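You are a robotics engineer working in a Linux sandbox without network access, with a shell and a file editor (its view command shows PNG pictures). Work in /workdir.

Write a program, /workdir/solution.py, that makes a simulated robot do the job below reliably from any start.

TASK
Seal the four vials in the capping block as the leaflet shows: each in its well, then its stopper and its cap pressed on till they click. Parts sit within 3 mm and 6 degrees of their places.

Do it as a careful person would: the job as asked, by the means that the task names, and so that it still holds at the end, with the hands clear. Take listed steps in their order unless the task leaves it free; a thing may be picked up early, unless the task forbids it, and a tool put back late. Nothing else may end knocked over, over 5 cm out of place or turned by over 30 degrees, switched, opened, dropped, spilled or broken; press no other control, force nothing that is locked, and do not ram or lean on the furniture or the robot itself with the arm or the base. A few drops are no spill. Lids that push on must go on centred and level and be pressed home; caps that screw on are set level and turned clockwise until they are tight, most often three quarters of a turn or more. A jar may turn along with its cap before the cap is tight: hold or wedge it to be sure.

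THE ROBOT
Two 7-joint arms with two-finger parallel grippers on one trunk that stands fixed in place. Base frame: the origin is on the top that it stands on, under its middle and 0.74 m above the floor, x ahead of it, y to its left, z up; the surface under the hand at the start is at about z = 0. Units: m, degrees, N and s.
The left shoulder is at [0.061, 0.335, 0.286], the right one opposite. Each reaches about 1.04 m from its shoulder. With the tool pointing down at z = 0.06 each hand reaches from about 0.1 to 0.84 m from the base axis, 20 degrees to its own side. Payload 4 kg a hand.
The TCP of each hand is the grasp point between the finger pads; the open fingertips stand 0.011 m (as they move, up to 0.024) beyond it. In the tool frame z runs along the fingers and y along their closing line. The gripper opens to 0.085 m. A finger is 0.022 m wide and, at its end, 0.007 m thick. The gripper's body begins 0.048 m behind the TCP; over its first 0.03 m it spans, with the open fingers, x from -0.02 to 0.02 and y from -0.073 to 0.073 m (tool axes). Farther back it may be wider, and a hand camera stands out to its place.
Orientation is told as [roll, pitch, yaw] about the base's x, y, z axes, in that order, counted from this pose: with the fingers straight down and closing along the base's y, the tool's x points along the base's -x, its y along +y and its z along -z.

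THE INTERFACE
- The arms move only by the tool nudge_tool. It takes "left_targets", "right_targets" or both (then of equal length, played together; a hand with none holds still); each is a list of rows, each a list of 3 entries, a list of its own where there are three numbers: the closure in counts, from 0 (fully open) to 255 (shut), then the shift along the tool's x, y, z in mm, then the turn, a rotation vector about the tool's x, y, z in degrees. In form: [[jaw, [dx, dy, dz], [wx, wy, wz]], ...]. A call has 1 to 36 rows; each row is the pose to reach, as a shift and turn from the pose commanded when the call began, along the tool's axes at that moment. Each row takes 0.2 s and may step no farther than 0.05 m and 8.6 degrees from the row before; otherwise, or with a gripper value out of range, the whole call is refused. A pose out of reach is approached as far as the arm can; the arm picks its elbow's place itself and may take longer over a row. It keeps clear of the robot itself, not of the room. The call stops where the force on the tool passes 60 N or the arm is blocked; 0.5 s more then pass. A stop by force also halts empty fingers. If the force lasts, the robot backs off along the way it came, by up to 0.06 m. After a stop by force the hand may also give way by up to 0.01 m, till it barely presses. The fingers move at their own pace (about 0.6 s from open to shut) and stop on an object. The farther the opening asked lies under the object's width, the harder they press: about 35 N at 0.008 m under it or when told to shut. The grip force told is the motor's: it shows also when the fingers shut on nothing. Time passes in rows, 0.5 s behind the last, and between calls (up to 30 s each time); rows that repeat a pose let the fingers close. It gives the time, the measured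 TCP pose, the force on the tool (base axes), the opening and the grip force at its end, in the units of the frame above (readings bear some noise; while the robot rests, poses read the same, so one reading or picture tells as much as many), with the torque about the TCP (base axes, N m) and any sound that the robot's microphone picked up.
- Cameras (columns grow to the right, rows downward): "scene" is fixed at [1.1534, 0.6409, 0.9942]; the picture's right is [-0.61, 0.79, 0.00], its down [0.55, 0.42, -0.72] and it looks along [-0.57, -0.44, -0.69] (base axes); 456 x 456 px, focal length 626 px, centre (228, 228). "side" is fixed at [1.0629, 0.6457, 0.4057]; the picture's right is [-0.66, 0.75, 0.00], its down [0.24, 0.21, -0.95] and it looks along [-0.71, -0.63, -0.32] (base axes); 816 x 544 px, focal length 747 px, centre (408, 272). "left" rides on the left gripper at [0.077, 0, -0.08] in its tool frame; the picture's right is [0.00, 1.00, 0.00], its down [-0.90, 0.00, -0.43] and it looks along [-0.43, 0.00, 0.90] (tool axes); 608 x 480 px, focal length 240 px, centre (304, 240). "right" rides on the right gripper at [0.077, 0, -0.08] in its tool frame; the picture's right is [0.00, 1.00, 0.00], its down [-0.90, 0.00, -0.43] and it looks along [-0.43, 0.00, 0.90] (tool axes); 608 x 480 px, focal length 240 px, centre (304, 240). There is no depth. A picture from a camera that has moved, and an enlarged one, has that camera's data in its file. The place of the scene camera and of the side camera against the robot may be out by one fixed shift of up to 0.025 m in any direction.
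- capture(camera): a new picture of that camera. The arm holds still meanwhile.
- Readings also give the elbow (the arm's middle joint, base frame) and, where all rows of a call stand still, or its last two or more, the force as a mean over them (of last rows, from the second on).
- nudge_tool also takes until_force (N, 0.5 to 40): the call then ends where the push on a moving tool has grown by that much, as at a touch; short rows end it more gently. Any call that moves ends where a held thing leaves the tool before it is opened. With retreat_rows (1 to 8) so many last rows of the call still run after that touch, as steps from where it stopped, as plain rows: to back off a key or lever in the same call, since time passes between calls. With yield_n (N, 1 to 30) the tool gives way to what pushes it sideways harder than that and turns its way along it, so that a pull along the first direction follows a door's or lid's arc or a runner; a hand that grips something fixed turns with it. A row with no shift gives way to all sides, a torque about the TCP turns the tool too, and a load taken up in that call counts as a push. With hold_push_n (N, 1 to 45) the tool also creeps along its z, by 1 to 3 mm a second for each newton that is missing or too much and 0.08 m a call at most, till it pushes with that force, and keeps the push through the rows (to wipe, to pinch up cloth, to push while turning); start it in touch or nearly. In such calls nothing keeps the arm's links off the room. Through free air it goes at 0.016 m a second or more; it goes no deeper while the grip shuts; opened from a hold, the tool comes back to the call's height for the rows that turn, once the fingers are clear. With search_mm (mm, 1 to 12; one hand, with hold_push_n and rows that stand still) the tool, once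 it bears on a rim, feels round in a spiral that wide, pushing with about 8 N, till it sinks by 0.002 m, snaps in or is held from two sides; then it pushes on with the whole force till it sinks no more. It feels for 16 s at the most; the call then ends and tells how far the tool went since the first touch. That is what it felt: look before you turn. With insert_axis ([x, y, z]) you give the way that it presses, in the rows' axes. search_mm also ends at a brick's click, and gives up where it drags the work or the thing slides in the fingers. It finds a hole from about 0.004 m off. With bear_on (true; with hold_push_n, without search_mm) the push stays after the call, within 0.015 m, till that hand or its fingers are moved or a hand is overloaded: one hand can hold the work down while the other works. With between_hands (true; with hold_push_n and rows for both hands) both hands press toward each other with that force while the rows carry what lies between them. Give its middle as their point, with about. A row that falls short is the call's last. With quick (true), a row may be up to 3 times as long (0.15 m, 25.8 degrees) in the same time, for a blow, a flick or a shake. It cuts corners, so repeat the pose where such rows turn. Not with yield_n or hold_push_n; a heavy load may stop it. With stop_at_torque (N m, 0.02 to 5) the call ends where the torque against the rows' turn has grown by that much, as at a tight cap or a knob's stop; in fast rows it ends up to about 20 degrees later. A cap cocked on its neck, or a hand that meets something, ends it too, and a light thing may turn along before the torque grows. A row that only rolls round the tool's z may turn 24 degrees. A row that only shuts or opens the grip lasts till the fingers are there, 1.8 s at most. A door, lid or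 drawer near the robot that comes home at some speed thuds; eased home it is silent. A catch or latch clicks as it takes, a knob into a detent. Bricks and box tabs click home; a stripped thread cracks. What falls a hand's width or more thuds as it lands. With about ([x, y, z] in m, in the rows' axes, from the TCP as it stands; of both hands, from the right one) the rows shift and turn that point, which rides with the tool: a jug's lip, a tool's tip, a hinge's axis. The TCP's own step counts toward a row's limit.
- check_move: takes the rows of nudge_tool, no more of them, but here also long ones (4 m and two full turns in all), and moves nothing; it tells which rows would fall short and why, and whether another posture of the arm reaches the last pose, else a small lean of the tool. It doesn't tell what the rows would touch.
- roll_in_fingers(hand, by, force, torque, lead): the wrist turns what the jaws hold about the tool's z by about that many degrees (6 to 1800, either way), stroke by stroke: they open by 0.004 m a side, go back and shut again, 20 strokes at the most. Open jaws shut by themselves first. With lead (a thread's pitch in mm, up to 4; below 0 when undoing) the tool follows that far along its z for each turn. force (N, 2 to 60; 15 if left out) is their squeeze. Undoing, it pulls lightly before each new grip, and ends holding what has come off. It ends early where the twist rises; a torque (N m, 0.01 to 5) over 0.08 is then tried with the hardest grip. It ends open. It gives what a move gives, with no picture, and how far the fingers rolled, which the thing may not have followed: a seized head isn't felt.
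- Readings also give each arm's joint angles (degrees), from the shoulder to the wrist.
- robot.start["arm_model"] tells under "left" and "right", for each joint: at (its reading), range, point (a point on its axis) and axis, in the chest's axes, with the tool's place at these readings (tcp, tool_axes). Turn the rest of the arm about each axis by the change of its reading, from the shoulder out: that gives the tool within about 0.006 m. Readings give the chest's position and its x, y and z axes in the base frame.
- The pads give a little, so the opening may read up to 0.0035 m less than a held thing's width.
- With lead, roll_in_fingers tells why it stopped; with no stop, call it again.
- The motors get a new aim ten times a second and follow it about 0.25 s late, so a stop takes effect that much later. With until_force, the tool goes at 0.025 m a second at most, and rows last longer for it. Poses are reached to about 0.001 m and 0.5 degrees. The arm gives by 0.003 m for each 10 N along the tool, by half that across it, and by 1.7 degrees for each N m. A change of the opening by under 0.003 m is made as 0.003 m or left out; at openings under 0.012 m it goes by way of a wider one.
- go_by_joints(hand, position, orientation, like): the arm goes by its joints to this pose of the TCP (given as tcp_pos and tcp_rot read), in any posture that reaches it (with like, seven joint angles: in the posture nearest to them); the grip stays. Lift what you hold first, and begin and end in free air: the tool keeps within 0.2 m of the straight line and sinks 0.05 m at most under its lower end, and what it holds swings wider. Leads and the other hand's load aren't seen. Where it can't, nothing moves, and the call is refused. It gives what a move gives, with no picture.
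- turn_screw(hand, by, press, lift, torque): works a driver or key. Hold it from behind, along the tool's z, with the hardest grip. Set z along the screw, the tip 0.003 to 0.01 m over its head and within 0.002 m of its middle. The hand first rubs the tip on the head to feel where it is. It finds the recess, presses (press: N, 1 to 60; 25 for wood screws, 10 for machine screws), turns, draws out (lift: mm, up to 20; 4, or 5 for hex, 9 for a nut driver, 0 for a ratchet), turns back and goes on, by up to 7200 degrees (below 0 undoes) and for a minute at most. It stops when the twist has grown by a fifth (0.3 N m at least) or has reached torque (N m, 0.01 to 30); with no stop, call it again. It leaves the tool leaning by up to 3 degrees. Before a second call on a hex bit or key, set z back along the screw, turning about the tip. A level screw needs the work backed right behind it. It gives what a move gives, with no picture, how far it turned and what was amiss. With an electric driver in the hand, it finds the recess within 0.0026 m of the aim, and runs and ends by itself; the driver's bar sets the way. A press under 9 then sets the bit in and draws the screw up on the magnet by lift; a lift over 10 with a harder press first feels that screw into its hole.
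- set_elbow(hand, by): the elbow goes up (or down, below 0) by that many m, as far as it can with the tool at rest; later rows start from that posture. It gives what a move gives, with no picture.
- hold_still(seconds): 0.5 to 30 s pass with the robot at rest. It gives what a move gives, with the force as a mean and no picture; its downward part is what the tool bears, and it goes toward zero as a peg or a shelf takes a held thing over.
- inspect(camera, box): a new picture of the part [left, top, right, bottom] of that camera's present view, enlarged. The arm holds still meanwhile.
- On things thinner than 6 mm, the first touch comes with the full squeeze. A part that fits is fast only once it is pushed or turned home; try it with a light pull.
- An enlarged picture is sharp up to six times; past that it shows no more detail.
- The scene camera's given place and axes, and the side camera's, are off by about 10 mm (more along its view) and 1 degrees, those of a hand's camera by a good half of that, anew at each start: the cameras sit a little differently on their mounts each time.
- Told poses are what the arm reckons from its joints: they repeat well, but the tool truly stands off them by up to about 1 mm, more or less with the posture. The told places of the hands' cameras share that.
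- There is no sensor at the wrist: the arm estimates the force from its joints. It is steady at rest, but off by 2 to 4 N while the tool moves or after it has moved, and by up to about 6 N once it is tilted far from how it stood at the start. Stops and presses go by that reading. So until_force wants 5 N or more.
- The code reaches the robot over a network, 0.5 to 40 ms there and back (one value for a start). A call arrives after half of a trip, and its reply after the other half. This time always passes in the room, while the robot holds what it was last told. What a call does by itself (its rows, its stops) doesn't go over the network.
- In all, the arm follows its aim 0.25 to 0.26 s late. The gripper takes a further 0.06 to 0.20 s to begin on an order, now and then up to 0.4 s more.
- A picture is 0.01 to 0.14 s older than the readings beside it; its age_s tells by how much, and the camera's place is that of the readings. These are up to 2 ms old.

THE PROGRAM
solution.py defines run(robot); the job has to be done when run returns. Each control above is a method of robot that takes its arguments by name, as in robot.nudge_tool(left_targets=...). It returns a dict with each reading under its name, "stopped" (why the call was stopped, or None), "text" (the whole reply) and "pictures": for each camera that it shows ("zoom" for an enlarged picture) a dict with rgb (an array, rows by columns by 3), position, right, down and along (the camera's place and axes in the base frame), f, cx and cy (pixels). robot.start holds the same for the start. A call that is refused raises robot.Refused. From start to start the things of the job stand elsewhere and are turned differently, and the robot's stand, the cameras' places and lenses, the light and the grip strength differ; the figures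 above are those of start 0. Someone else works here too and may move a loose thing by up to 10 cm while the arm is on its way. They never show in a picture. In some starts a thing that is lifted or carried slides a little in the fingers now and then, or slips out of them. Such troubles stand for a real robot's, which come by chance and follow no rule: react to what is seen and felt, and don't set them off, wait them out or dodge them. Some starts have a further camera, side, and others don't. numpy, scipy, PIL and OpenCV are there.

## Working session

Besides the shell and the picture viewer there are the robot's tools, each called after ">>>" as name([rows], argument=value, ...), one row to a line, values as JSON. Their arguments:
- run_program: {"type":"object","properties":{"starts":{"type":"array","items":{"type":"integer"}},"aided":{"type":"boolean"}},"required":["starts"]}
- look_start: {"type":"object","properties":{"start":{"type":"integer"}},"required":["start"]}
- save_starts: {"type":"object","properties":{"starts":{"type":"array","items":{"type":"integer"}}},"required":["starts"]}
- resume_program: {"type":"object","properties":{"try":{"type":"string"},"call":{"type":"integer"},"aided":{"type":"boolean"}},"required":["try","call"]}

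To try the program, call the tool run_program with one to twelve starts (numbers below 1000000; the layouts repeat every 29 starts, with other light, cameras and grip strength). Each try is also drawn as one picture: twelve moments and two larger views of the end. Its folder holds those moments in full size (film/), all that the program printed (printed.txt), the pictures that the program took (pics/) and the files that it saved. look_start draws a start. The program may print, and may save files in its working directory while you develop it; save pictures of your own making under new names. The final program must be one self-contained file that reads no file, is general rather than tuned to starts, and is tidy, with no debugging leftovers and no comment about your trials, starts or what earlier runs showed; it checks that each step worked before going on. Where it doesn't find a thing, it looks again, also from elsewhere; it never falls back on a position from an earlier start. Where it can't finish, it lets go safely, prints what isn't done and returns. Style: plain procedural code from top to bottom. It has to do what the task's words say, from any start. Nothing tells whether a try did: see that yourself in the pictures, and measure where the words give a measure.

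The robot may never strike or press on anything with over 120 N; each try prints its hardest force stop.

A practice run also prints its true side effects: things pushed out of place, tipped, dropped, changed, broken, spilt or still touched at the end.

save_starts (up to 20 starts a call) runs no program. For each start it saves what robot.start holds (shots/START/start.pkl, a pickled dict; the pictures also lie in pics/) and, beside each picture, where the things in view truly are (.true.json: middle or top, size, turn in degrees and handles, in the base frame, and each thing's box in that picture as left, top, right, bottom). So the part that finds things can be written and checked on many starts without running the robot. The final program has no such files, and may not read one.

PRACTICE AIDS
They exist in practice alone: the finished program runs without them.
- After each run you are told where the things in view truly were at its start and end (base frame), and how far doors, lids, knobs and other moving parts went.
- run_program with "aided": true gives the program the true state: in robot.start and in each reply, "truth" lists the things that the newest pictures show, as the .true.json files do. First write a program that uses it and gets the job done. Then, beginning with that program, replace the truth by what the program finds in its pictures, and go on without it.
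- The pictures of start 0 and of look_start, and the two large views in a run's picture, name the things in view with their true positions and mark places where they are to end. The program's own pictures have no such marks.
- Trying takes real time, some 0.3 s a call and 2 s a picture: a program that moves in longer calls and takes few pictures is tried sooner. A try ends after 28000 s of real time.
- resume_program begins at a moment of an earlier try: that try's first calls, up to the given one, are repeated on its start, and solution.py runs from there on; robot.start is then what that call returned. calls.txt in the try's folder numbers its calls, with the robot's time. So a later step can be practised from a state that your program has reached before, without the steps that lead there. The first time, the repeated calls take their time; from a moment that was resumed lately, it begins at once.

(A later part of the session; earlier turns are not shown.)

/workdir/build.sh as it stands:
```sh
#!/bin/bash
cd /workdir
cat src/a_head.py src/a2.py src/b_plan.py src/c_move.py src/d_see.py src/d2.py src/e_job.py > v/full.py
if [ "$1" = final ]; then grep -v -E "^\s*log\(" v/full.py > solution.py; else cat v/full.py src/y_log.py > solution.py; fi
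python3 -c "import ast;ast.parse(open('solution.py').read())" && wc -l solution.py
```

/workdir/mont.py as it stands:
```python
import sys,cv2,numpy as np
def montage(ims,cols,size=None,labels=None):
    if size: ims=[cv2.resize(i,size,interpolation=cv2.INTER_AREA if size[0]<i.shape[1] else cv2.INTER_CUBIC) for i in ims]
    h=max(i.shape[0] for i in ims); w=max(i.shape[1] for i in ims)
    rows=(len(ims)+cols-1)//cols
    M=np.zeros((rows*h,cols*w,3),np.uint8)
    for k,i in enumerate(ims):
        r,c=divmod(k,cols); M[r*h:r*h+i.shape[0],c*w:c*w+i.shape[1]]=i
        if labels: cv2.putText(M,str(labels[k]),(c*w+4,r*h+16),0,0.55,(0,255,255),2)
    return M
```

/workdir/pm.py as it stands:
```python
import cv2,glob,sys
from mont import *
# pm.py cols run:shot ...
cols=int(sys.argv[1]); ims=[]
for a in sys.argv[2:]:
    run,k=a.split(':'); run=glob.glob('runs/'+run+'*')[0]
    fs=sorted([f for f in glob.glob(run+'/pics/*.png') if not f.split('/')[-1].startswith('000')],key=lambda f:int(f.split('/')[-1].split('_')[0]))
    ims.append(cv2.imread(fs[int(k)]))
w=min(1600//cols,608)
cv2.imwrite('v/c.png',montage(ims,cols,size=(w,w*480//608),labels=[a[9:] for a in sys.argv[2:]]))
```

View /workdir/runs/033_start139/film.png

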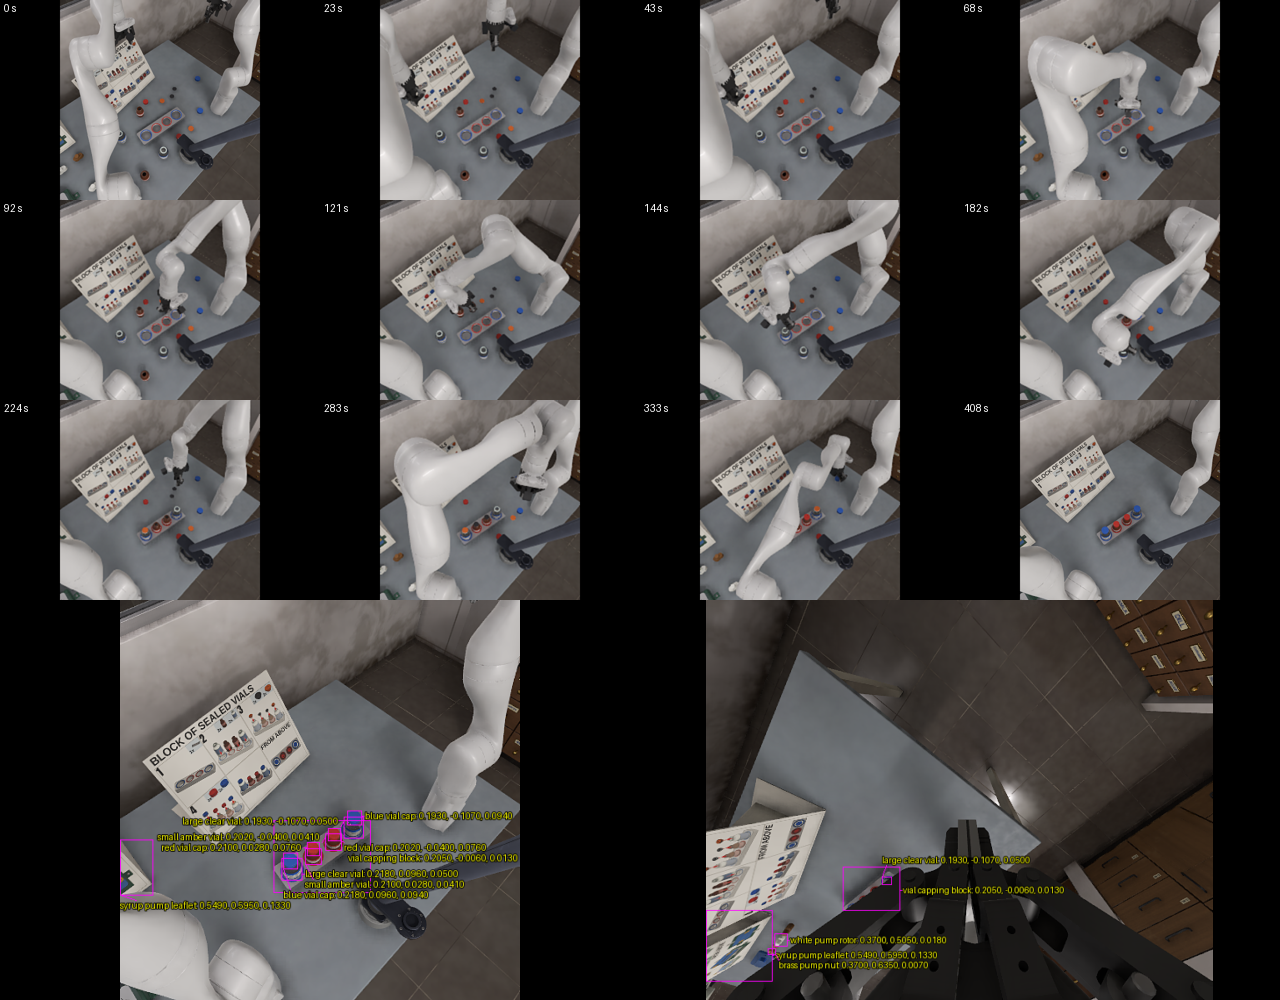

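```bash
cd /workdir; ls runs/033_start139/pics/*.png | wc -l; n=$(ls runs/033_start139/pics/*.png | grep -v "/000" | wc -l); echo $n; python3 pm.py 4 033_start139:$((n-14)) 033_start139:$((n-13)) 033_start139:$((n-10)) 033_start139:$((n-9)) 033_start139:$((n-6)) 033_start139:$((n-5)) 033_start139:$((n-2)) 033_start139:$((n-1)); head -5 runs/033_start139/calls.txt | cut -c1-200
```

```text
89
85
1 1.2 s nudge_tool
2 2.4 s nudge_tool
3 2.5 s check_move
4 5.2 s nudge_tool
5 5.4 s check_move
```

View /workdir/v/c.png

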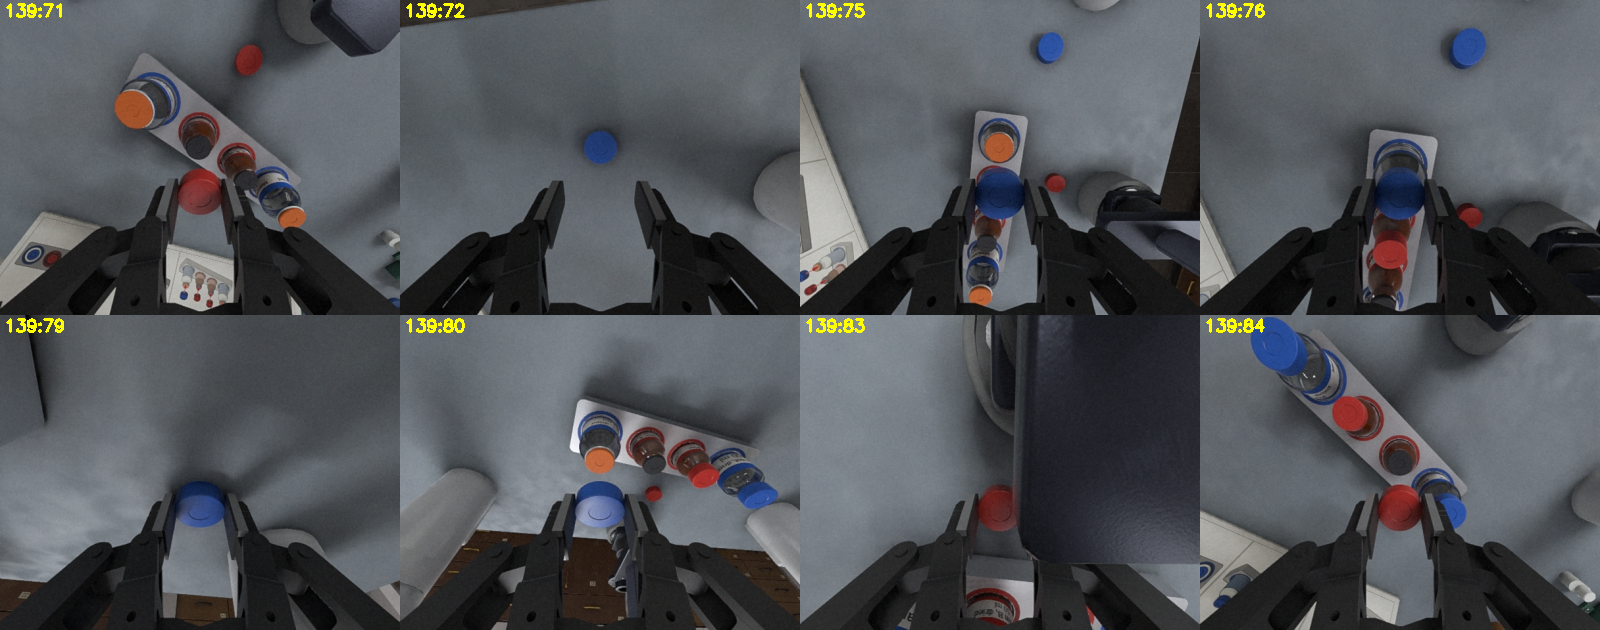

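```bash
cd /workdir && ./build.sh && df -h . | tail -1 && du -sh runs
```

```text
1655 solution.py
/dev/vda        252G  4.6G   77G   6% /
3.0G	runs
```

>>> run_program(starts=[147,153,159,160,165,170,173,178,186,194,199,202], aided=true)

```text
start 147: the program ran to its end; ended at 448 s after 377 calls; force stops 0; side effects: none; picture: runs/034_start147/film.png
truly, at the start (base frame, m): vial capping block middle [0.136, 0.033, 0.013], turned 80.0 degrees; large clear vial middle [0.198, 0.35, 0.044], turned 51.0 degrees; small amber vial middle [0.247, 0.019, 0.035], turned 10.0 degrees; small amber vial middle [0.372, 0.407, 0.035], turned -80.0 degrees; large clear vial middle [0.049, 0.432, 0.044], turned 5.0 degrees; orange vial stopper middle [0.244, 0.198, 0.006], turned 138.0 degrees; blue vial cap middle [0.228, -0.271, 0.007], turned 90.0 degrees; black vial stopper middle [0.173, 0.275, 0.006], turned 114.0 degrees; red vial cap middle [0.385, 0.135, 0.007], turned 149.0 degrees; black vial stopper middle [0.021, 0.14, 0.006], turned 32.0 degrees; red vial cap middle [0.291, -0.125, 0.007], turned -118.0 degrees; orange vial stopper middle [0.28, 0.088, 0.006], turned 139.0 degrees; blue vial cap middle [0.365, -0.149, 0.007], turned -120.0 degrees; vial sealing leaflet middle [0.543, 0.152, 0.133], turned -91.0 degrees; cracked brown pump rotor middle [0.37, 0.515, 0.018], turned -90.0 degrees
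truly, at the end (base frame, m): vial capping block middle [0.136, 0.033, 0.013], turned 80.0 degrees; large clear vial middle [0.155, 0.134, 0.05], turned 104.0 degrees; small amber vial middle [0.142, 0.067, 0.041], turned 25.0 degrees; small amber vial middle [0.129, 0.0, 0.041], turned 131.0 degrees; large clear vial middle [0.118, -0.068, 0.05], turned 171.0 degrees; orange vial stopper middle [0.155, 0.134, 0.092], turned 146.0 degrees; blue vial cap middle [0.118, -0.068, 0.094], turned 82.0 degrees; black vial stopper middle [0.129, 0.0, 0.074], turned 107.0 degrees; red vial cap middle [0.142, 0.067, 0.076], turned 171.0 degrees; red vial cap middle [0.129, 0.0, 0.076], turned -89.0 degrees; orange vial stopper middle [0.118, -0.068, 0.092], turned 72.0 degrees; blue vial cap middle [0.155, 0.134, 0.094], turned -75.0 degrees; syrup pump leaflet middle [0.549, 0.695, 0.133], turned -90.0 degrees; white pump rotor middle [0.37, 0.605, 0.018], turned -90.0 degrees; brass pump nut middle [0.37, 0.675, 0.007], turned 180.0 degrees; cracked brown pump rotor middle [0.37, 0.515, 0.018], turned -90.0 degrees
All four vials are sealed.

start 153: the program ran to its end; ended at 432 s after 378 calls; force stops 0; side effects: none; picture: runs/034_start153/film.png
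truly, at the start (base frame, m): vial capping block middle [0.2, -0.125, 0.013], turned -90.0 degrees; large clear vial middle [0.28, 0.077, 0.044], turned 106.0 degrees; small amber vial middle [0.351, -0.173, 0.035], turned -50.0 degrees; small amber vial middle [0.409, 0.082, 0.035], turned 89.0 degrees; large clear vial middle [0.119, 0.245, 0.044], turned 102.0 degrees; orange vial stopper middle [0.192, 0.112, 0.006], turned -21.0 degrees; blue vial cap middle [0.045, -0.209, 0.007], turned -47.0 degrees; black vial stopper middle [0.422, -0.033, 0.006], turned -103.0 degrees; red vial cap middle [0.209, 0.055, 0.007], turned -9.0 degrees; black vial stopper middle [0.088, -0.145, 0.006], turned -8.0 degrees; red vial cap middle [0.29, -0.275, 0.007], turned -52.0 degrees; orange vial stopper middle [0.281, -0.097, 0.006], turned 26.0 degrees; blue vial cap middle [0.248, -0.481, 0.007], turned 88.0 degrees; vial sealing leaflet middle [0.56, -0.179, 0.133], turned -90.0 degrees; cracked brown pump rotor middle [0.37, 0.315, 0.018], turned -90.0 degrees
truly, at the end (base frame, m): vial capping block middle [0.2, -0.125, 0.013], turned -90.0 degrees; large clear vial middle [0.2, -0.022, 0.05], turned 113.0 degrees; small amber vial middle [0.2, -0.16, 0.041], turned -64.0 degrees; small amber vial middle [0.201, -0.091, 0.041], turned 52.0 degrees; large clear vial middle [0.2, -0.227, 0.05], turned 124.0 degrees; orange vial stopper middle [0.2, -0.022, 0.092], turned -28.0 degrees; blue vial cap middle [0.2, -0.228, 0.096], turned -32.0 degrees; black vial stopper middle [0.2, -0.16, 0.074], turned -133.0 degrees; red vial cap middle [0.201, -0.091, 0.076], turned -17.0 degrees; black vial stopper middle [0.201, -0.091, 0.074], turned 7.0 degrees; red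 vial cap middle [0.2, -0.16, 0.076], turned -59.0 degrees; orange vial stopper middle [0.2, -0.227, 0.092], turned 10.0 degrees; blue vial cap middle [0.2, -0.022, 0.094], turned -160.0 degrees; blue pump cover middle [0.38, 0.645, 0.011], turned -90.0 degrees; syrup pump leaflet middle [0.549, 0.495, 0.133], turned -90.0 degrees; brass pump nut middle [0.37, 0.535, 0.007], turned 180.0 degrees
All four vials are sealed.

start 159: the program ran to its end; ended at 475 s after 404 calls; force stops 0; side effects: none; picture: runs/034_start159/film.png
truly, at the start (base frame, m): vial capping block middle [0.15, 0.125, 0.013], turned -90.0 degrees; large clear vial middle [0.227, 0.389, 0.044], turned 40.0 degrees; small amber vial middle [0.257, 0.123, 0.035], turned 94.0 degrees; small amber vial middle [0.349, 0.484, 0.035], turned -109.0 degrees; large clear vial middle [0.388, 0.394, 0.044], turned -52.0 degrees; orange vial stopper middle [0.069, 0.101, 0.006], turned 120.0 degrees; blue vial cap middle [0.252, -0.079, 0.007], turned -121.0 degrees; black vial stopper middle [-0.053, 0.407, 0.006], turned 70.0 degrees; red vial cap middle [-0.05, 0.165, 0.007], turned -121.0 degrees; black vial stopper middle [0.229, -0.179, 0.006], turned -124.0 degrees; red vial cap middle [0.307, 0.038, 0.007], turned 32.0 degrees; orange vial stopper middle [0.322, 0.192, 0.006], turned -10.0 degrees; blue vial cap middle [0.122, -0.162, 0.007], turned 136.0 degrees; vial sealing leaflet middle [0.495, 0.058, 0.133], turned -91.0 degrees; cracked brown pump rotor middle [0.32, 0.565, 0.018], turned -90.0 degrees
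truly, at the end (base frame, m): vial capping block middle [0.15, 0.125, 0.013], turned -90.0 degrees; large clear vial middle [0.15, 0.228, 0.05], turned 41.0 degrees; small amber vial middle [0.15, 0.159, 0.041], turned 109.0 degrees; small amber vial middle [0.15, 0.092, 0.041], turned 153.0 degrees; large clear vial middle [0.15, 0.023, 0.05], turned -152.0 degrees; orange vial stopper middle [0.15, 0.228, 0.092], turned 76.0 degrees; blue vial cap middle [0.15, 0.023, 0.096], turned -98.0 degrees; black vial stopper middle [0.15, 0.159, 0.074], turned -78.0 degrees; red vial cap middle [0.15, 0.092, 0.076], turned -166.0 degrees; black vial stopper middle [0.15, 0.092, 0.074], turned -86.0 degrees; red vial cap middle [0.15, 0.159, 0.076], turned 31.0 degrees; orange vial stopper middle [0.15, 0.023, 0.092], turned -55.0 degrees; blue vial cap middle [0.15, 0.228, 0.094], turned 98.0 degrees; syrup pump leaflet middle [0.499, 0.745, 0.133], turned -90.0 degrees; cracked brown pump rotor middle [0.32, 0.565, 0.018], turned -90.0 degrees
All four vials are sealed.

start 160: the program ran to its end; ended at 436 s after 381 calls; force stops 0; side effects: none; picture: runs/034_start160/film.png
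truly, at the start (base frame, m): vial capping block middle [0.225, -0.405, 0.013], turned -83.0 degrees; large clear vial middle [0.336, -0.248, 0.044], turned -28.0 degrees; small amber vial middle [0.248, -0.093, 0.035], turned -51.0 degrees; small amber vial middle [0.142, -0.096, 0.035], turned 112.0 degrees; large clear vial middle [0.382, -0.362, 0.044], turned 141.0 degrees; orange vial stopper middle [0.374, -0.508, 0.006], turned 165.0 degrees; blue vial cap middle [0.327, -0.617, 0.007], turned 173.0 degrees; red vial cap middle [0.36, -0.455, 0.007], turned 179.0 degrees; black vial stopper middle [0.131, -0.802, 0.006], turned 24.0 degrees; red vial cap middle [0.149, -0.702, 0.007], turned 143.0 degrees; orange vial stopper middle [0.23, -0.651, 0.006], turned 29.0 degrees; blue vial cap middle [0.304, -0.775, 0.007], turned -88.0 degrees; vial sealing leaflet middle [0.556, -0.497, 0.133], turned -84.0 degrees; syrup pump leaflet middle [0.549, 0.195, 0.133], turned -90.0 degrees; cracked brown pump rotor middle [0.37, 0.015, 0.018], turned -90.0 degrees; white pump rotor middle [0.37, 0.105, 0.018], turned -90.0 degrees
truly, at the end (base frame, m): vial capping block middle [0.225, -0.405, 0.013], turned -83.0 degrees; large clear vial middle [0.213, -0.304, 0.05], turned -35.0 degrees; small amber vial middle [0.22, -0.372, 0.041], turned -74.0 degrees; small amber vial middle [0.229, -0.439, 0.041], turned -23.0 degrees; large clear vial middle [0.238, -0.507, 0.05], turned 96.0 degrees; orange vial stopper middle [0.213, -0.304, 0.092], turned -129.0 degrees; blue vial cap middle [0.213, -0.304, 0.094], turned -135.0 degrees; black vial stopper middle [0.22, -0.372, 0.074], turned 56.0 degrees; red vial cap middle [0.22, -0.372, 0.076], turned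 -151.0 degrees; black vial stopper middle [0.229, -0.439, 0.074], turned 107.0 degrees; red vial cap middle [0.229, -0.439, 0.076], turned -180.0 degrees; orange vial stopper middle [0.238, -0.507, 0.092], turned 44.0 degrees; blue vial cap middle [0.238, -0.507, 0.094], turned -77.0 degrees; vial sealing leaflet middle [0.556, -0.497, 0.133], turned -84.0 degrees
All four vials are sealed.

start 165: the program ran to its end; ended at 531 s after 435 calls; force stops 0; side effects: none; picture: runs/034_start165/film.png
truly, at the start (base frame, m): vial capping block middle [0.237, -0.432, 0.013], turned -90.0 degrees; large clear vial middle [0.168, -0.044, 0.044], turned -100.0 degrees; small amber vial middle [0.341, -0.343, 0.035], turned 174.0 degrees; small amber vial middle [0.094, -0.238, 0.035], turned 124.0 degrees; large clear vial middle [0.307, -0.185, 0.044], turned 33.0 degrees; orange vial stopper middle [0.158, -0.337, 0.006], turned 110.0 degrees; blue vial cap middle [0.361, -0.446, 0.007], turned 65.0 degrees; black vial stopper middle [0.21, -0.126, 0.006], turned 108.0 degrees; red vial cap middle [0.167, -0.772, 0.007], turned 179.0 degrees; black vial stopper middle [0.122, -0.637, 0.006], turned -98.0 degrees; red vial cap middle [0.141, -0.425, 0.007], turned -168.0 degrees; orange vial stopper middle [0.219, -0.607, 0.006], turned -164.0 degrees; blue vial cap middle [0.072, -0.766, 0.007], turned -74.0 degrees; vial sealing leaflet middle [0.554, -0.506, 0.133], turned -83.0 degrees; syrup pump leaflet middle [0.549, 0.195, 0.133], turned -90.0 degrees; cracked brown pump rotor middle [0.37, 0.015, 0.018], turned -90.0 degrees
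truly, at the end (base frame, m): vial capping block middle [0.237, -0.432, 0.013], turned -90.0 degrees; large clear vial middle [0.238, -0.534, 0.05], turned 140.0 degrees; small amber vial middle [0.237, -0.398, 0.041], turned 159.0 degrees; small amber vial middle [0.237, -0.466, 0.041], turned -4.0 degrees; large clear vial middle [0.236, -0.33, 0.05], turned 26.0 degrees; orange vial stopper middle [0.236, -0.33, 0.092], turned 87.0 degrees; blue vial cap middle [0.236, -0.33, 0.094], turned 132.0 degrees; black vial stopper middle [0.237, -0.398, 0.074], turned 92.0 degrees; red vial cap middle [0.237, -0.398, 0.076], turned -83.0 degrees; black vial stopper middle [0.237, -0.466, 0.074], turned -60.0 degrees; red vial cap middle [0.237, -0.466, 0.076], turned -160.0 degrees; orange vial stopper middle [0.238, -0.534, 0.092], turned -150.0 degrees; blue vial cap middle [0.238, -0.534, 0.094], turned -37.0 degrees; vial sealing leaflet middle [0.554, -0.506, 0.133], turned -83.0 degrees
All four vials are sealed.

start 170: the program ran to its end; ended at 687 s after 565 calls; force stops 0; side effects: none; picture: runs/034_start170/film.png
truly, at the start (base frame, m): vial capping block middle [0.214, -0.416, 0.013], turned -87.0 degrees; large clear vial middle [0.213, -0.175, 0.044], turned 86.0 degrees; small amber vial middle [0.363, -0.326, 0.035], turned 149.0 degrees; small amber vial middle [0.099, -0.103, 0.035], turned 160.0 degrees; large clear vial middle [0.353, -0.253, 0.044], turned 3.0 degrees; orange vial stopper middle [0.084, -0.422, 0.006], turned 45.0 degrees; blue vial cap middle [0.109, -0.694, 0.007], turned -129.0 degrees; black vial stopper middle [-0.033, -0.323, 0.006], turned 166.0 degrees; red vial cap middle [0.361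, -0.667, 0.007], turned 58.0 degrees; black vial stopper middle [0.171, -0.721, 0.006], turned -102.0 degrees; red vial cap middle [0.287, -0.651, 0.007], turned 34.0 degrees; orange vial stopper middle [0.203, -0.628, 0.006], turned -11.0 degrees; blue vial cap middle [0.23, -0.765, 0.007], turned 4.0 degrees; cracked brown pump rotor middle [0.37, 0.015, 0.018], turned -90.0 degrees; white pump rotor middle [0.37, 0.105, 0.018], turned -90.0 degrees; syrup pump leaflet middle [0.549, 0.195, 0.133], turned -90.0 degrees
truly, at the end (base frame, m): vial capping block middle [0.214, -0.416, 0.013], turned -87.0 degrees; large clear vial middle [0.209, -0.314, 0.05], turned 152.0 degrees; small amber vial middle [0.212, -0.382, 0.041], turned 142.0 degrees; small amber vial middle [0.215, -0.449, 0.041], turned 18.0 degrees; large clear vial middle [0.219, -0.517, 0.05], turned -42.0 degrees; orange vial stopper middle [0.219, -0.517, 0.092], turned 29.0 degrees; blue vial cap middle [0.209, -0.314, 0.094], turned -62.0 degrees; black vial stopper middle [0.212, -0.382, 0.074], turned -98.0 degrees; red vial cap middle [0.212, -0.382, 0.076], turned 133.0 degrees; black vial stopper middle [0.215, -0.449, 0.074], turned -67.0 degrees; red vial cap middle [0.215, -0.449, 0.076], turned 49.0 degrees; blue vial cap middle [0.219, -0.517, 0.094], turned 58.0 degrees
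All four vials are sealed.

start 173: the program ran to its end; ended at 442 s after 378 calls; force stops 0; side effects: none; picture: runs/034_start173/film.png
truly, at the start (base frame, m): vial capping block middle [0.126, 0.112, 0.013], turned 100.0 degrees; large clear vial middle [0.34, 0.136, 0.044], turned -126.0 degrees; small amber vial middle [0.264, 0.419, 0.035], turned 146.0 degrees; small amber vial middle [0.248, 0.208, 0.035], turned -89.0 degrees; large clear vial middle [0.103, 0.425, 0.044], turned 7.0 degrees; orange vial stopper middle [0.262, 0.344, 0.006], turned 21.0 degrees; blue vial cap middle [0.321, -0.287, 0.007], turned -31.0 degrees; black vial stopper middle [0.134, -0.162, 0.006], turned 172.0 degrees; red vial cap middle [0.247, -0.096, 0.007], turned -83.0 degrees; black vial stopper middle [0.302, -0.062, 0.006], turned 127.0 degrees; red vial cap middle [0.182, -0.312, 0.007], turned 172.0 degrees; orange vial stopper middle [0.373, 0.029, 0.006], turned 28.0 degrees; blue vial cap middle [0.298, 0.028, 0.007], turned -147.0 degrees; vial sealing leaflet middle [0.524, 0.136, 0.133], turned -85.0 degrees; cracked brown pump rotor middle [0.37, 0.515, 0.018], turned -90.0 degrees
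truly, at the end (base frame, m): vial capping block middle [0.126, 0.112, 0.013], turned 100.0 degrees; large clear vial middle [0.144, 0.011, 0.05], turned 138.0 degrees; small amber vial middle [0.133, 0.078, 0.041], turned 146.0 degrees; small amber vial middle [0.12, 0.145, 0.041], turned -75.0 degrees; large clear vial middle [0.109, 0.213, 0.05], turned 164.0 degrees; orange vial stopper middle [0.109, 0.213, 0.092], turned 28.0 degrees; blue vial cap middle [0.144, 0.011, 0.094], turned -38.0 degrees; black vial stopper middle [0.133, 0.078, 0.074], turned -180.0 degrees; red vial cap middle [0.133, 0.078, 0.076], turned -93.0 degrees; black vial stopper middle [0.12, 0.145, 0.074], turned 165.0 degrees; red vial cap middle [0.12, 0.145, 0.076], turned 142.0 degrees; orange vial stopper middle [0.144, 0.011, 0.092], turned 58.0 degrees; blue vial cap middle [0.108, 0.213, 0.096], turned 139.0 degrees; syrup pump leaflet middle [0.549, 0.695, 0.133], turned -90.0 degrees; white pump rotor middle [0.37, 0.605, 0.018], turned -90.0 degrees; brass pump nut middle [0.37, 0.675, 0.007], turned 180.0 degrees
All four vials are sealed.

start 178: the program ran to its end; ended at 885 s after 720 calls; force stops 0; side effects: none; picture: runs/034_start178/film.png
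truly, at the start (base frame, m): vial capping block middle [0.002, -0.565, 0.013], turned 85.0 degrees; large clear vial middle [0.277, -0.334, 0.044], turned 9.0 degrees; small amber vial middle [0.297, -0.238, 0.035], turned 26.0 degrees; small amber vial middle [0.188, -0.391, 0.035], turned -116.0 degrees; large clear vial middle [-0.021, -0.229, 0.044], turned 164.0 degrees; orange vial stopper middle [0.152, -0.516, 0.006], turned -125.0 degrees; blue vial cap middle [0.118, -0.64, 0.007], turned -58.0 degrees; black vial stopper middle [0.153, -0.26, 0.006], turned -47.0 degrees; red vial cap middle [0.191, -0.726, 0.007], turned -81.0 degrees; black vial stopper middle [0.243, -0.489, 0.006], turned 124.0 degrees; red vial cap middle [0.237, -0.596, 0.007], turned 38.0 degrees; orange vial stopper middle [0.409, -0.756, 0.006], turned -146.0 degrees; blue vial cap middle [0.358, -0.479, 0.007], turned 26.0 degrees; vial sealing leaflet middle [0.527, -0.405, 0.133], turned -87.0 degrees; cracked brown pump rotor middle [0.37, 0.015, 0.018], turned -90.0 degrees; white pump rotor middle [0.37, 0.105, 0.018], turned -90.0 degrees
truly, at the end (base frame, m): vial capping block middle [0.002, -0.565, 0.013], turned 85.0 degrees; large clear vial middle [-0.007, -0.666, 0.05], turned -88.0 degrees; small amber vial middle [0.006, -0.532, 0.041], turned -109.0 degrees; small amber vial middle [-0.001, -0.599, 0.041], turned 147.0 degrees; large clear vial middle [0.012, -0.463, 0.05], turned -75.0 degrees; orange vial stopper middle [0.012, -0.463, 0.092], turned -169.0 degrees; blue vial cap middle [0.012, -0.463, 0.094], turned -89.0 degrees; black vial stopper middle [-0.001, -0.599, 0.074], turned -65.0 degrees; red vial cap middle [-0.001, -0.599, 0.078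], turned -111.0 degrees; black vial stopper middle [0.006, -0.532, 0.074], turned 64.0 degrees; red vial cap middle [0.006, -0.532, 0.076], turned -8.0 degrees; orange vial stopper middle [-0.007, -0.666, 0.092], turned 161.0 degrees; blue vial cap middle [-0.007, -0.666, 0.094], turned -49.0 degrees
All four vials are sealed.

start 186: the program ran to its end; ended at 397 s after 347 calls; force stops 0; side effects: none; picture: runs/034_start186/film.png
truly, at the start (base frame, m): vial capping block middle [0.184, 0.11, 0.013], turned -138.0 degrees; large clear vial middle [0.214, -0.024, 0.044], turned 92.0 degrees; small amber vial middle [0.448, 0.186, 0.035], turned -30.0 degrees; small amber vial middle [0.345, 0.371, 0.035], turned 75.0 degrees; large clear vial middle [0.193, 0.387, 0.044], turned -146.0 degrees; orange vial stopper middle [0.358, 0.047, 0.006], turned -73.0 degrees; blue vial cap middle [0.083, -0.125, 0.007], turned 43.0 degrees; black vial stopper middle [0.514, 0.307, 0.006], turned -97.0 degrees; red vial cap middle [-0.096, 0.107, 0.007], turned 139.0 degrees; black vial stopper middle [0.061, 0.173, 0.006], turned 110.0 degrees; red vial cap middle [0.131, -0.054, 0.007], turned -34.0 degrees; orange vial stopper middle [0.28, 0.083, 0.006], turned -146.0 degrees; blue vial cap middle [0.155, 0.248, 0.007], turned -111.0 degrees; white pump rotor middle [0.516, 0.445, 0.018], turned -135.0 degrees; vial sealing leaflet middle [0.441, -0.133, 0.133], turned -132.0 degrees; white pump rotor middle [0.689, 0.378, 0.018], turned -135.0 degrees
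truly, at the end (base frame, m): vial capping block middle [0.184, 0.11, 0.013], turned -138.0 degrees; large clear vial middle [0.259, 0.18, 0.05], turned 100.0 degrees; small amber vial middle [0.209, 0.134, 0.041], turned -8.0 degrees; small amber vial middle [0.159, 0.088, 0.041], turned 83.0 degrees; large clear vial middle [0.108, 0.042, 0.05], turned -79.0 degrees; orange vial stopper middle [0.259, 0.18, 0.092], turned -57.0 degrees; blue vial cap middle [0.108, 0.042, 0.094], turned 141.0 degrees; black vial stopper middle [0.159, 0.088, 0.074], turned -58.0 degrees; red vial cap middle [0.159, 0.088, 0.076], turned -161.0 degrees; black vial stopper middle [0.209, 0.134, 0.074], turned 95.0 degrees; red vial cap middle [0.209, 0.134, 0.076], turned 3.0 degrees; orange vial stopper middle [0.108, 0.042, 0.092], turned -124.0 degrees; blue vial cap middle [0.259, 0.18, 0.094], turned -125.0 degrees
All four vials are sealed.

start 194: the program ran to its end; ended at 568 s after 466 calls; force stops 0; side effects: none; picture: runs/034_start194/film.png
truly, at the start (base frame, m): vial capping block middle [0.237, -0.432, 0.013], turned -90.0 degrees; large clear vial middle [0.168, -0.044, 0.044], turned -100.0 degrees; small amber vial middle [0.341, -0.343, 0.035], turned 174.0 degrees; small amber vial middle [0.094, -0.238, 0.035], turned 124.0 degrees; large clear vial middle [0.307, -0.185, 0.044], turned 33.0 degrees; orange vial stopper middle [0.158, -0.337, 0.006], turned 110.0 degrees; blue vial cap middle [0.361, -0.446, 0.007], turned 65.0 degrees; black vial stopper middle [0.21, -0.126, 0.006], turned 108.0 degrees; red vial cap middle [0.167, -0.772, 0.007], turned 179.0 degrees; black vial stopper middle [0.122, -0.637, 0.006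], turned -98.0 degrees; red vial cap middle [0.141, -0.425, 0.007], turned -168.0 degrees; orange vial stopper middle [0.219, -0.607, 0.006], turned -164.0 degrees; blue vial cap middle [0.072, -0.766, 0.007], turned -74.0 degrees; cracked brown pump rotor middle [0.37, 0.015, 0.018], turned -90.0 degrees; white pump rotor middle [0.37, 0.105, 0.018], turned -90.0 degrees; syrup pump leaflet middle [0.549, 0.195, 0.133], turned -90.0 degrees
truly, at the end (base frame, m): vial capping block middle [0.237, -0.432, 0.013], turned -90.0 degrees; large clear vial middle [0.237, -0.533, 0.05], turned 138.0 degrees; small amber vial middle [0.237, -0.398, 0.041], turned 158.0 degrees; small amber vial middle [0.237, -0.466, 0.041], turned 0.0 degrees; large clear vial middle [0.236, -0.33, 0.05], turned 27.0 degrees; orange vial stopper middle [0.236, -0.33, 0.092], turned 81.0 degrees; blue vial cap middle [0.236, -0.33, 0.094], turned 140.0 degrees; black vial stopper middle [0.237, -0.398, 0.074], turned 92.0 degrees; red vial cap middle [0.237, -0.466, 0.076], turned -113.0 degrees; black vial stopper middle [0.237, -0.466, 0.074], turned -60.0 degrees; red vial cap middle [0.237, -0.398, 0.076], turned -152.0 degrees; orange vial stopper middle [0.237, -0.533, 0.092], turned -148.0 degrees; blue vial cap middle [0.237, -0.533, 0.094], turned -37.0 degrees; vial sealing leaflet middle [0.554, -0.506, 0.133], turned -83.0 degrees
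All four vials are sealed.

start 199: the program ran to its end; ended at 588 s after 457 calls; force stops 0; side effects: none; picture: runs/034_start199/film.png
truly, at the start (base frame, m): vial capping block middle [0.214, -0.416, 0.013], turned -87.0 degrees; large clear vial middle [0.213, -0.175, 0.044], turned 86.0 degrees; small amber vial middle [0.363, -0.326, 0.035], turned 149.0 degrees; small amber vial middle [0.099, -0.103, 0.035], turned 160.0 degrees; large clear vial middle [0.353, -0.253, 0.044], turned 3.0 degrees; orange vial stopper middle [0.084, -0.422, 0.006], turned 45.0 degrees; blue vial cap middle [0.109, -0.694, 0.007], turned -129.0 degrees; black vial stopper middle [-0.033, -0.323, 0.006], turned 166.0 degrees; red vial cap middle [0.361, -0.667, 0.007], turned 58.0 degrees; black vial stopper middle [0.171, -0.721, 0.006], turned -102.0 degrees; red vial cap middle [0.287, -0.651, 0.007], turned 34.0 degrees; orange vial stopper middle [0.203, -0.628, 0.006], turned -11.0 degrees; blue vial cap middle [0.23, -0.765, 0.007], turned 4.0 degrees; syrup pump leaflet middle [0.549, 0.195, 0.133], turned -90.0 degrees; cracked brown pump rotor middle [0.37, 0.015, 0.018], turned -90.0 degrees; white pump rotor middle [0.37, 0.105, 0.018], turned -90.0 degrees
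truly, at the end (base frame, m): vial capping block middle [0.214, -0.416, 0.013], turned -87.0 degrees; large clear vial middle [0.209, -0.314, 0.05], turned 154.0 degrees; small amber vial middle [0.212, -0.382, 0.041], turned 119.0 degrees; small amber vial middle [0.215, -0.449, 0.041], turned 19.0 degrees; large clear vial middle [0.219, -0.518, 0.05], turned -42.0 degrees; orange vial stopper middle [0.209, -0.314, 0.092], turned 59.0 degrees; blue vial cap middle [0.209, -0.314, 0.094], turned -62.0 degrees; black vial stopper middle [0.212, -0.382, 0.074], turned -96.0 degrees; red vial cap middle [0.212, -0.382, 0.076], turned 133.0 degrees; black vial stopper middle [0.215, -0.449, 0.074], turned -63.0 degrees; red vial cap middle [0.215, -0.449, 0.076], turned 49.0 degrees; orange vial stopper middle [0.219, -0.518, 0.092], turned 9.0 degrees; blue vial cap middle [0.219, -0.518, 0.094], turned 27.0 degrees
All four vials are sealed.

start 202: the program ran to its end; ended at 435 s after 384 calls; force stops 0; side effects: none; picture: runs/034_start202/film.png
truly, at the start (base frame, m): vial capping block middle [0.127, 0.112, 0.013], turned 100.0 degrees; large clear vial middle [0.34, 0.136, 0.044], turned -126.0 degrees; small amber vial middle [0.264, 0.419, 0.035], turned 146.0 degrees; small amber vial middle [0.248, 0.208, 0.035], turned -89.0 degrees; large clear vial middle [0.103, 0.425, 0.044], turned 7.0 degrees; orange vial stopper middle [0.262, 0.344, 0.006], turned 21.0 degrees; blue vial cap middle [0.32, -0.287, 0.007], turned -31.0 degrees; black vial stopper middle [0.133, -0.162, 0.006], turned 172.0 degrees; red vial cap middle [0.247, -0.096, 0.007], turned -83.0 degrees; black vial stopper middle [0.302, -0.062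, 0.006], turned 127.0 degrees; red vial cap middle [0.182, -0.313, 0.007], turned 172.0 degrees; orange vial stopper middle [0.373, 0.029, 0.006], turned 28.0 degrees; blue vial cap middle [0.298, 0.028, 0.007], turned -147.0 degrees; vial sealing leaflet middle [0.524, 0.136, 0.133], turned -85.0 degrees
truly, at the end (base frame, m): vial capping block middle [0.127, 0.112, 0.013], turned 100.0 degrees; large clear vial middle [0.145, 0.012, 0.05], turned 137.0 degrees; small amber vial middle [0.132, 0.078, 0.041], turned 146.0 degrees; small amber vial middle [0.121, 0.146, 0.041], turned -74.0 degrees; large clear vial middle [0.109, 0.213, 0.05], turned -93.0 degrees; orange vial stopper middle [0.109, 0.213, 0.092], turned 28.0 degrees; blue vial cap middle [0.145, 0.012, 0.094], turned -39.0 degrees; black vial stopper middle [0.132, 0.078, 0.074], turned -177.0 degrees; red vial cap middle [0.132, 0.078, 0.076], turned -96.0 degrees; black vial stopper middle [0.121, 0.146, 0.074], turned 166.0 degrees; red vial cap middle [0.121, 0.146, 0.076], turned 142.0 degrees; orange vial stopper middle [0.145, 0.012, 0.092], turned 57.0 degrees; blue vial cap middle [0.109, 0.213, 0.094], turned 143.0 degrees; syrup pump leaflet middle [0.549, 0.695, 0.133], turned -90.0 degrees; white pump rotor middle [0.37, 0.605, 0.018], turned -90.0 degrees; brass pump nut middle [0.37, 0.675, 0.007], turned 180.0 degrees
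All four vials are sealed.
```

```bash
cd /workdir; N=14 python3 an.py 034 | grep -v -E "INHAND|UNTWISTED" | sed -E 's/ +/ /g' | cut -c1-170
```

```text
runs/034_start147 plans 13 checks 0 stock 1 cpu 32
runs/034_start153 plans 13 checks 0 stock 1 cpu 35
runs/034_start159 plans 14 checks 0 stock 4 cpu 43
 158 s30 L104 #2 clear vial [0.387 0.393] 0 left 0 -165.00 150.00 0.90 [0.15 0. | PICK clear vial [0.387 0.393] None
 158 s30 L105 #2 clear vial [0.387 0.393] 0 left 0 -165.00 150.00 0.90 [0.15 0. | NOTE by outline 0.06 False
runs/034_start160 plans 12 checks 0 stock 2 cpu 35
 155 s31 L104 #2 clear vial [ 0.336 -0.248] 0 left -12 172.50 165.00 1.88 [ 0.2 | AGAIN [-1.87 -0.48] 0.60
 189 s39 L143 #3 amber vial [ 0.248 -0.093] 1 left 12 112.50 90.00 1.95 [ 0.221 | LOWER left 15.80
 296 s59 L264 #7 orange stopper [ 0.373 -0.508] 0 right -24 105.00 172.50 2.36 | LOWER right 2.34
runs/034_start165 plans 15 checks 0 stock 2 cpu 59
 155 s30 L95 #1 orange stopper [ 0.158 -0.337] None left -24 -180.00 150.00 4. | LOWER left -1.73
 171 s31 L104 #2 red cap [ 0.141 -0.425] None right -33 142.50 105.00 4.73 [ 0. | NOTE by outline 0.57 True
 416 s75 L347 #11 black stopper [ 0.122 -0.637] 2 right -12 97.50 135.00 1.57 [ | NOTE by outline 0.74 True
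runs/034_start170 plans 18 checks 0 stock 5 cpu 73
 325 s62 L245 #9 orange stopper [ 0.203 -0.628] 0 right 0 105.00 120.00 0.93 [ | AGAIN [-0.57 1.3 ] 0.06
 338 s65 L256 #10 orange stopper [ 0.34 -0.44] 0 right 0 67.50 37.50 0.97 [ 0.21 | PICK orange stopper [ 0.34 -0.44] [ 0.339 -0.436]
 382 s73 L314 #12 black stopper [ 0.34 -0.58] 2 right -24 135.00 157.50 2.20 [ 0 | NOTE by outline 0.63 True
 435 s84 L381 #14 blue cap [ 0.23 -0.764] 0 right 0 112.50 135.00 0.92 [ 0.218 - | 435.1 r n10 -> [ 0.211 -0.51 0.178 135. 0. ] in row 10 (right hand): the held thing lef
 473 s93 L406 #14 blue cap [ 0.23 -0.764] 0 right 0 112.50 135.00 0.92 [ 0.218 - | NOTE examined blue cap [ 0.226 -0.565] [ 0.229 -0.578] [0. 0. 1.] 0.94 False 3
 535 s102 L443 #14 blue cap [ 0.23 -0.764] 0 right 0 112.50 135.00 0.92 [ 0.218 - | NOTE examined blue cap [ 0.221 -0.738] [ 0.221 -0.739] [-1. 0.015 0. ] 0.90 False 3
 592 s111 L479 #14 blue cap [ 0.23 -0.764] 0 right 0 112.50 135.00 0.92 [ 0.218 - | NOTE examined blue cap [ 0.222 -0.737] [ 0.222 -0.737] [0. 0. 1.] 0.97 True 3
runs/034_start173 plans 13 checks 0 stock 1 cpu 33
 432 s83 L434 #13 blue cap [0.298 0.029] 3 right -12 -127.50 157.50 1.74 [0.11 0 | PRESSED right 1.24 1
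runs/034_start178 plans 17 checks 0 stock 28 cpu 108
 168 s32 L99 #1 amber vial [ 0.187 -0.391] None left 24 45.00 75.00 5.57 [ 0.3 | PICK amber vial [ 0.187 -0.391] None
 168 s32 L100 #1 amber vial [ 0.187 -0.391] None left 24 45.00 75.00 5.57 [ 0.3 | NOTE by outline 0.34 False
 198 s39 L125 #1 amber vial [ 0.187 -0.391] None left 24 45.00 75.00 5.57 [ 0.3 | NOTE examined amber vial [ 0.192 -0.404] [ 0.189 -0.39 ] [0. 0. 1.] 0.59 False 1
 212 s42 L134 #1 amber vial [ 0.187 -0.391] None left 24 45.00 75.00 5.57 [ 0.3 | NOTE examined amber vial [ 0.51 -0.292] [ 0.489 -0.28 ] [0. 0. 1.] 0.18 False 3
 221 s45 L142 #1 amber vial [ 0.187 -0.391] None left 24 45.00 75.00 5.57 [ 0.3 | NOTE examined amber vial [ 0.523 -0.441] [ 0.523 -0.383] [0. 0. 1.] 0.16 False 3
 231 s48 L150 #1 amber vial [ 0.187 -0.391] None left 24 45.00 75.00 5.57 [ 0.3 | NOTE examined amber vial [ 0.516 -0.265] [ 0.474 -0.285] [ 0.897 -0.442 0. ] 0.17 False 
 267 s57 L180 #1 amber vial [ 0.187 -0.391] None left 24 45.00 75.00 5.57 [ 0.3 | NOTE examined amber vial [ 0.492 -0.54 ] [ 0.474 -0.537] [-0.161 0.987 0. ] 0.18 False 3
 281 s60 L189 #1 amber vial [ 0.187 -0.391] None left 24 45.00 75.00 5.57 [ 0.3 | NOTE examined amber vial [ 0.492 -0.384] [ 0.455 -0.413] [ 0.019 -1. 0. ] 0.13 False 3
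 287 s63 L197 #1 amber vial [ 0.187 -0.391] None left 24 45.00 75.00 5.57 [ 0.3 | NOTE examined amber vial [ 0.517 -0.589] [ 0.48 -0.536] [0. 0. 1.] 0.13 False 3
 297 s66 L206 #1 amber vial [ 0.187 -0.391] None left 24 45.00 75.00 5.57 [ 0.3 | NOTE examined amber vial [ 0.534 -0.18 ] [ 0.514 -0.204] [0. 0. 1.] 0.00 False 3
 324 s69 L219 #2 black stopper [ 0.153 -0.259] None left -12 172.50 -180.00 4.0 | PICK black stopper [ 0.153 -0.259] None
 324 s69 L220 #2 black stopper [ 0.153 -0.259] None left -12 172.50 -180.00 4.0 | NOTE by outline 0.12 False
 359 s78 L248 #2 black stopper [ 0.153 -0.259] None left -12 172.50 -180.00 4.0 | NOTE examined black stopper [ 0.156 -0.261] [ 0.155 -0.273] [0. 0. 1.] 0.58 False 3
 ... 7 more
runs/034_start186 plans 12 checks 0 stock 1 cpu 30
runs/034_start194 plans 16 checks 0 stock 2 cpu 66
 173 s31 L104 #2 red cap [ 0.141 -0.425] None right -33 142.50 105.00 4.72 [ 0. | NOTE by outline 0.53 True
 316 s55 L225 #6 clear vial [ 0.168 -0.042] 3 right 0 -112.50 127.50 1.83 [ 0.2 | LOWER right 1.80
 403 s73 L328 #10 black stopper [ 0.211 -0.125] 1 left 12 105.00 90.00 0.95 [ 0. | TOP amber vial [1.67 0.74] 0.57
 ... 1 more
runs/034_start199 plans 21 checks 3 stock 5 cpu 100
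 331 s56 L222 #11 black stopper [-0.033 -0.322] None right -33 -22.50 -67.50 8.4 | AGAIN [2.77 1.78] 0.11
 463 s78 L357 #17 orange stopper [ 0.34 -0.44] 0 left 24 90.00 90.00 2.28 [ 0.21 | AGAIN [ 1.03 -1.19] 0.57
runs/034_start202 plans 14 checks 0 stock 3 cpu 35
 117 s24 L81 #1 clear vial [0.103 0.425] None left -33 -142.50 105.00 7.19 [0. | LOWER left 4.85
 201 s41 L166 #5 clear vial [0.24 0.12] 3 right -12 -127.50 142.50 2.86 [0.108 | PICK clear vial [0.24 0.12] None
 201 s41 L167 #5 clear vial [0.24 0.12] 3 right -12 -127.50 142.50 2.86 [0.108 | NOTE by outline 0.29 False
```

```bash
cd /workdir && N=40 python3 an.py 034_start178 | grep -v -E "INHAND|UNTWISTED" | sed -E 's/ +/ /g' | tail -7 | cut -c1-170; grep MOUNT runs/034_start178/log.txt; python3 pm.py 3 034_start178:32 034_start178:36 034_start178:39 034_start178:69 034_start178:72 034_start178:78
```

```text
 359 s78 L248 #2 black stopper [ 0.153 -0.259] None left -12 172.50 -180.00 4.0 | NOTE examined black stopper [ 0.156 -0.261] [ 0.155 -0.273] [0. 0. 1.] 0.58 False 3
 380 s81 L259 #2 black stopper [ 0.153 -0.259] None left -12 172.50 -180.00 4.0 | NOTE examined black stopper [ 0.133 -0.004] [0.147 0.006] [0. 0. 1.] 0.32 False 3
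 387 s84 L267 #2 black stopper [ 0.153 -0.259] None left -12 172.50 -180.00 4.0 | NOTE examined black stopper [0.204 0.02 ] [0.226 0.041] [0. 0. 1.] 0.52 False 3
 395 s87 L275 #2 black stopper [ 0.153 -0.259] None left -12 172.50 -180.00 4.0 | NOTE examined black stopper [ 0.436 -0.275] [ 0.447 -0.242] [0.994 0.107 0. ] 0.24 False
 631 s128 L479 #10 black stopper [ 0.3 -0.72] 2 right 0 120.00 75.00 0.40 [-0.001 | 631.3 r n11 -> [ 0.001 -0.589 0.156 75. 0. ] in row 7 (right hand): the held thing lef
 671 s137 L505 #10 black stopper [ 0.3 -0.72] 2 right 0 120.00 75.00 0.40 [-0.001 | NOTE examined black stopper [ 0.256 -0.681] [ 0.258 -0.682] [0. 0. 1.] 0.82 False 3
 730 s146 L540 #10 black stopper [ 0.3 -0.72] 2 right 0 120.00 75.00 0.40 [-0.001 | NOTE examined black stopper [ 0.274 -0.683] [ 0.275 -0.684] [0. 0. 1.] 0.68 True 3
  MOUNT left 8 [ 0.001 -0.012 -0.004  0.01   0.    -0.    -0.   ]
  MOUNT right 25 [ 0.003  0.001  0.003  0.005 -0.004  0.002 -0.001]
```

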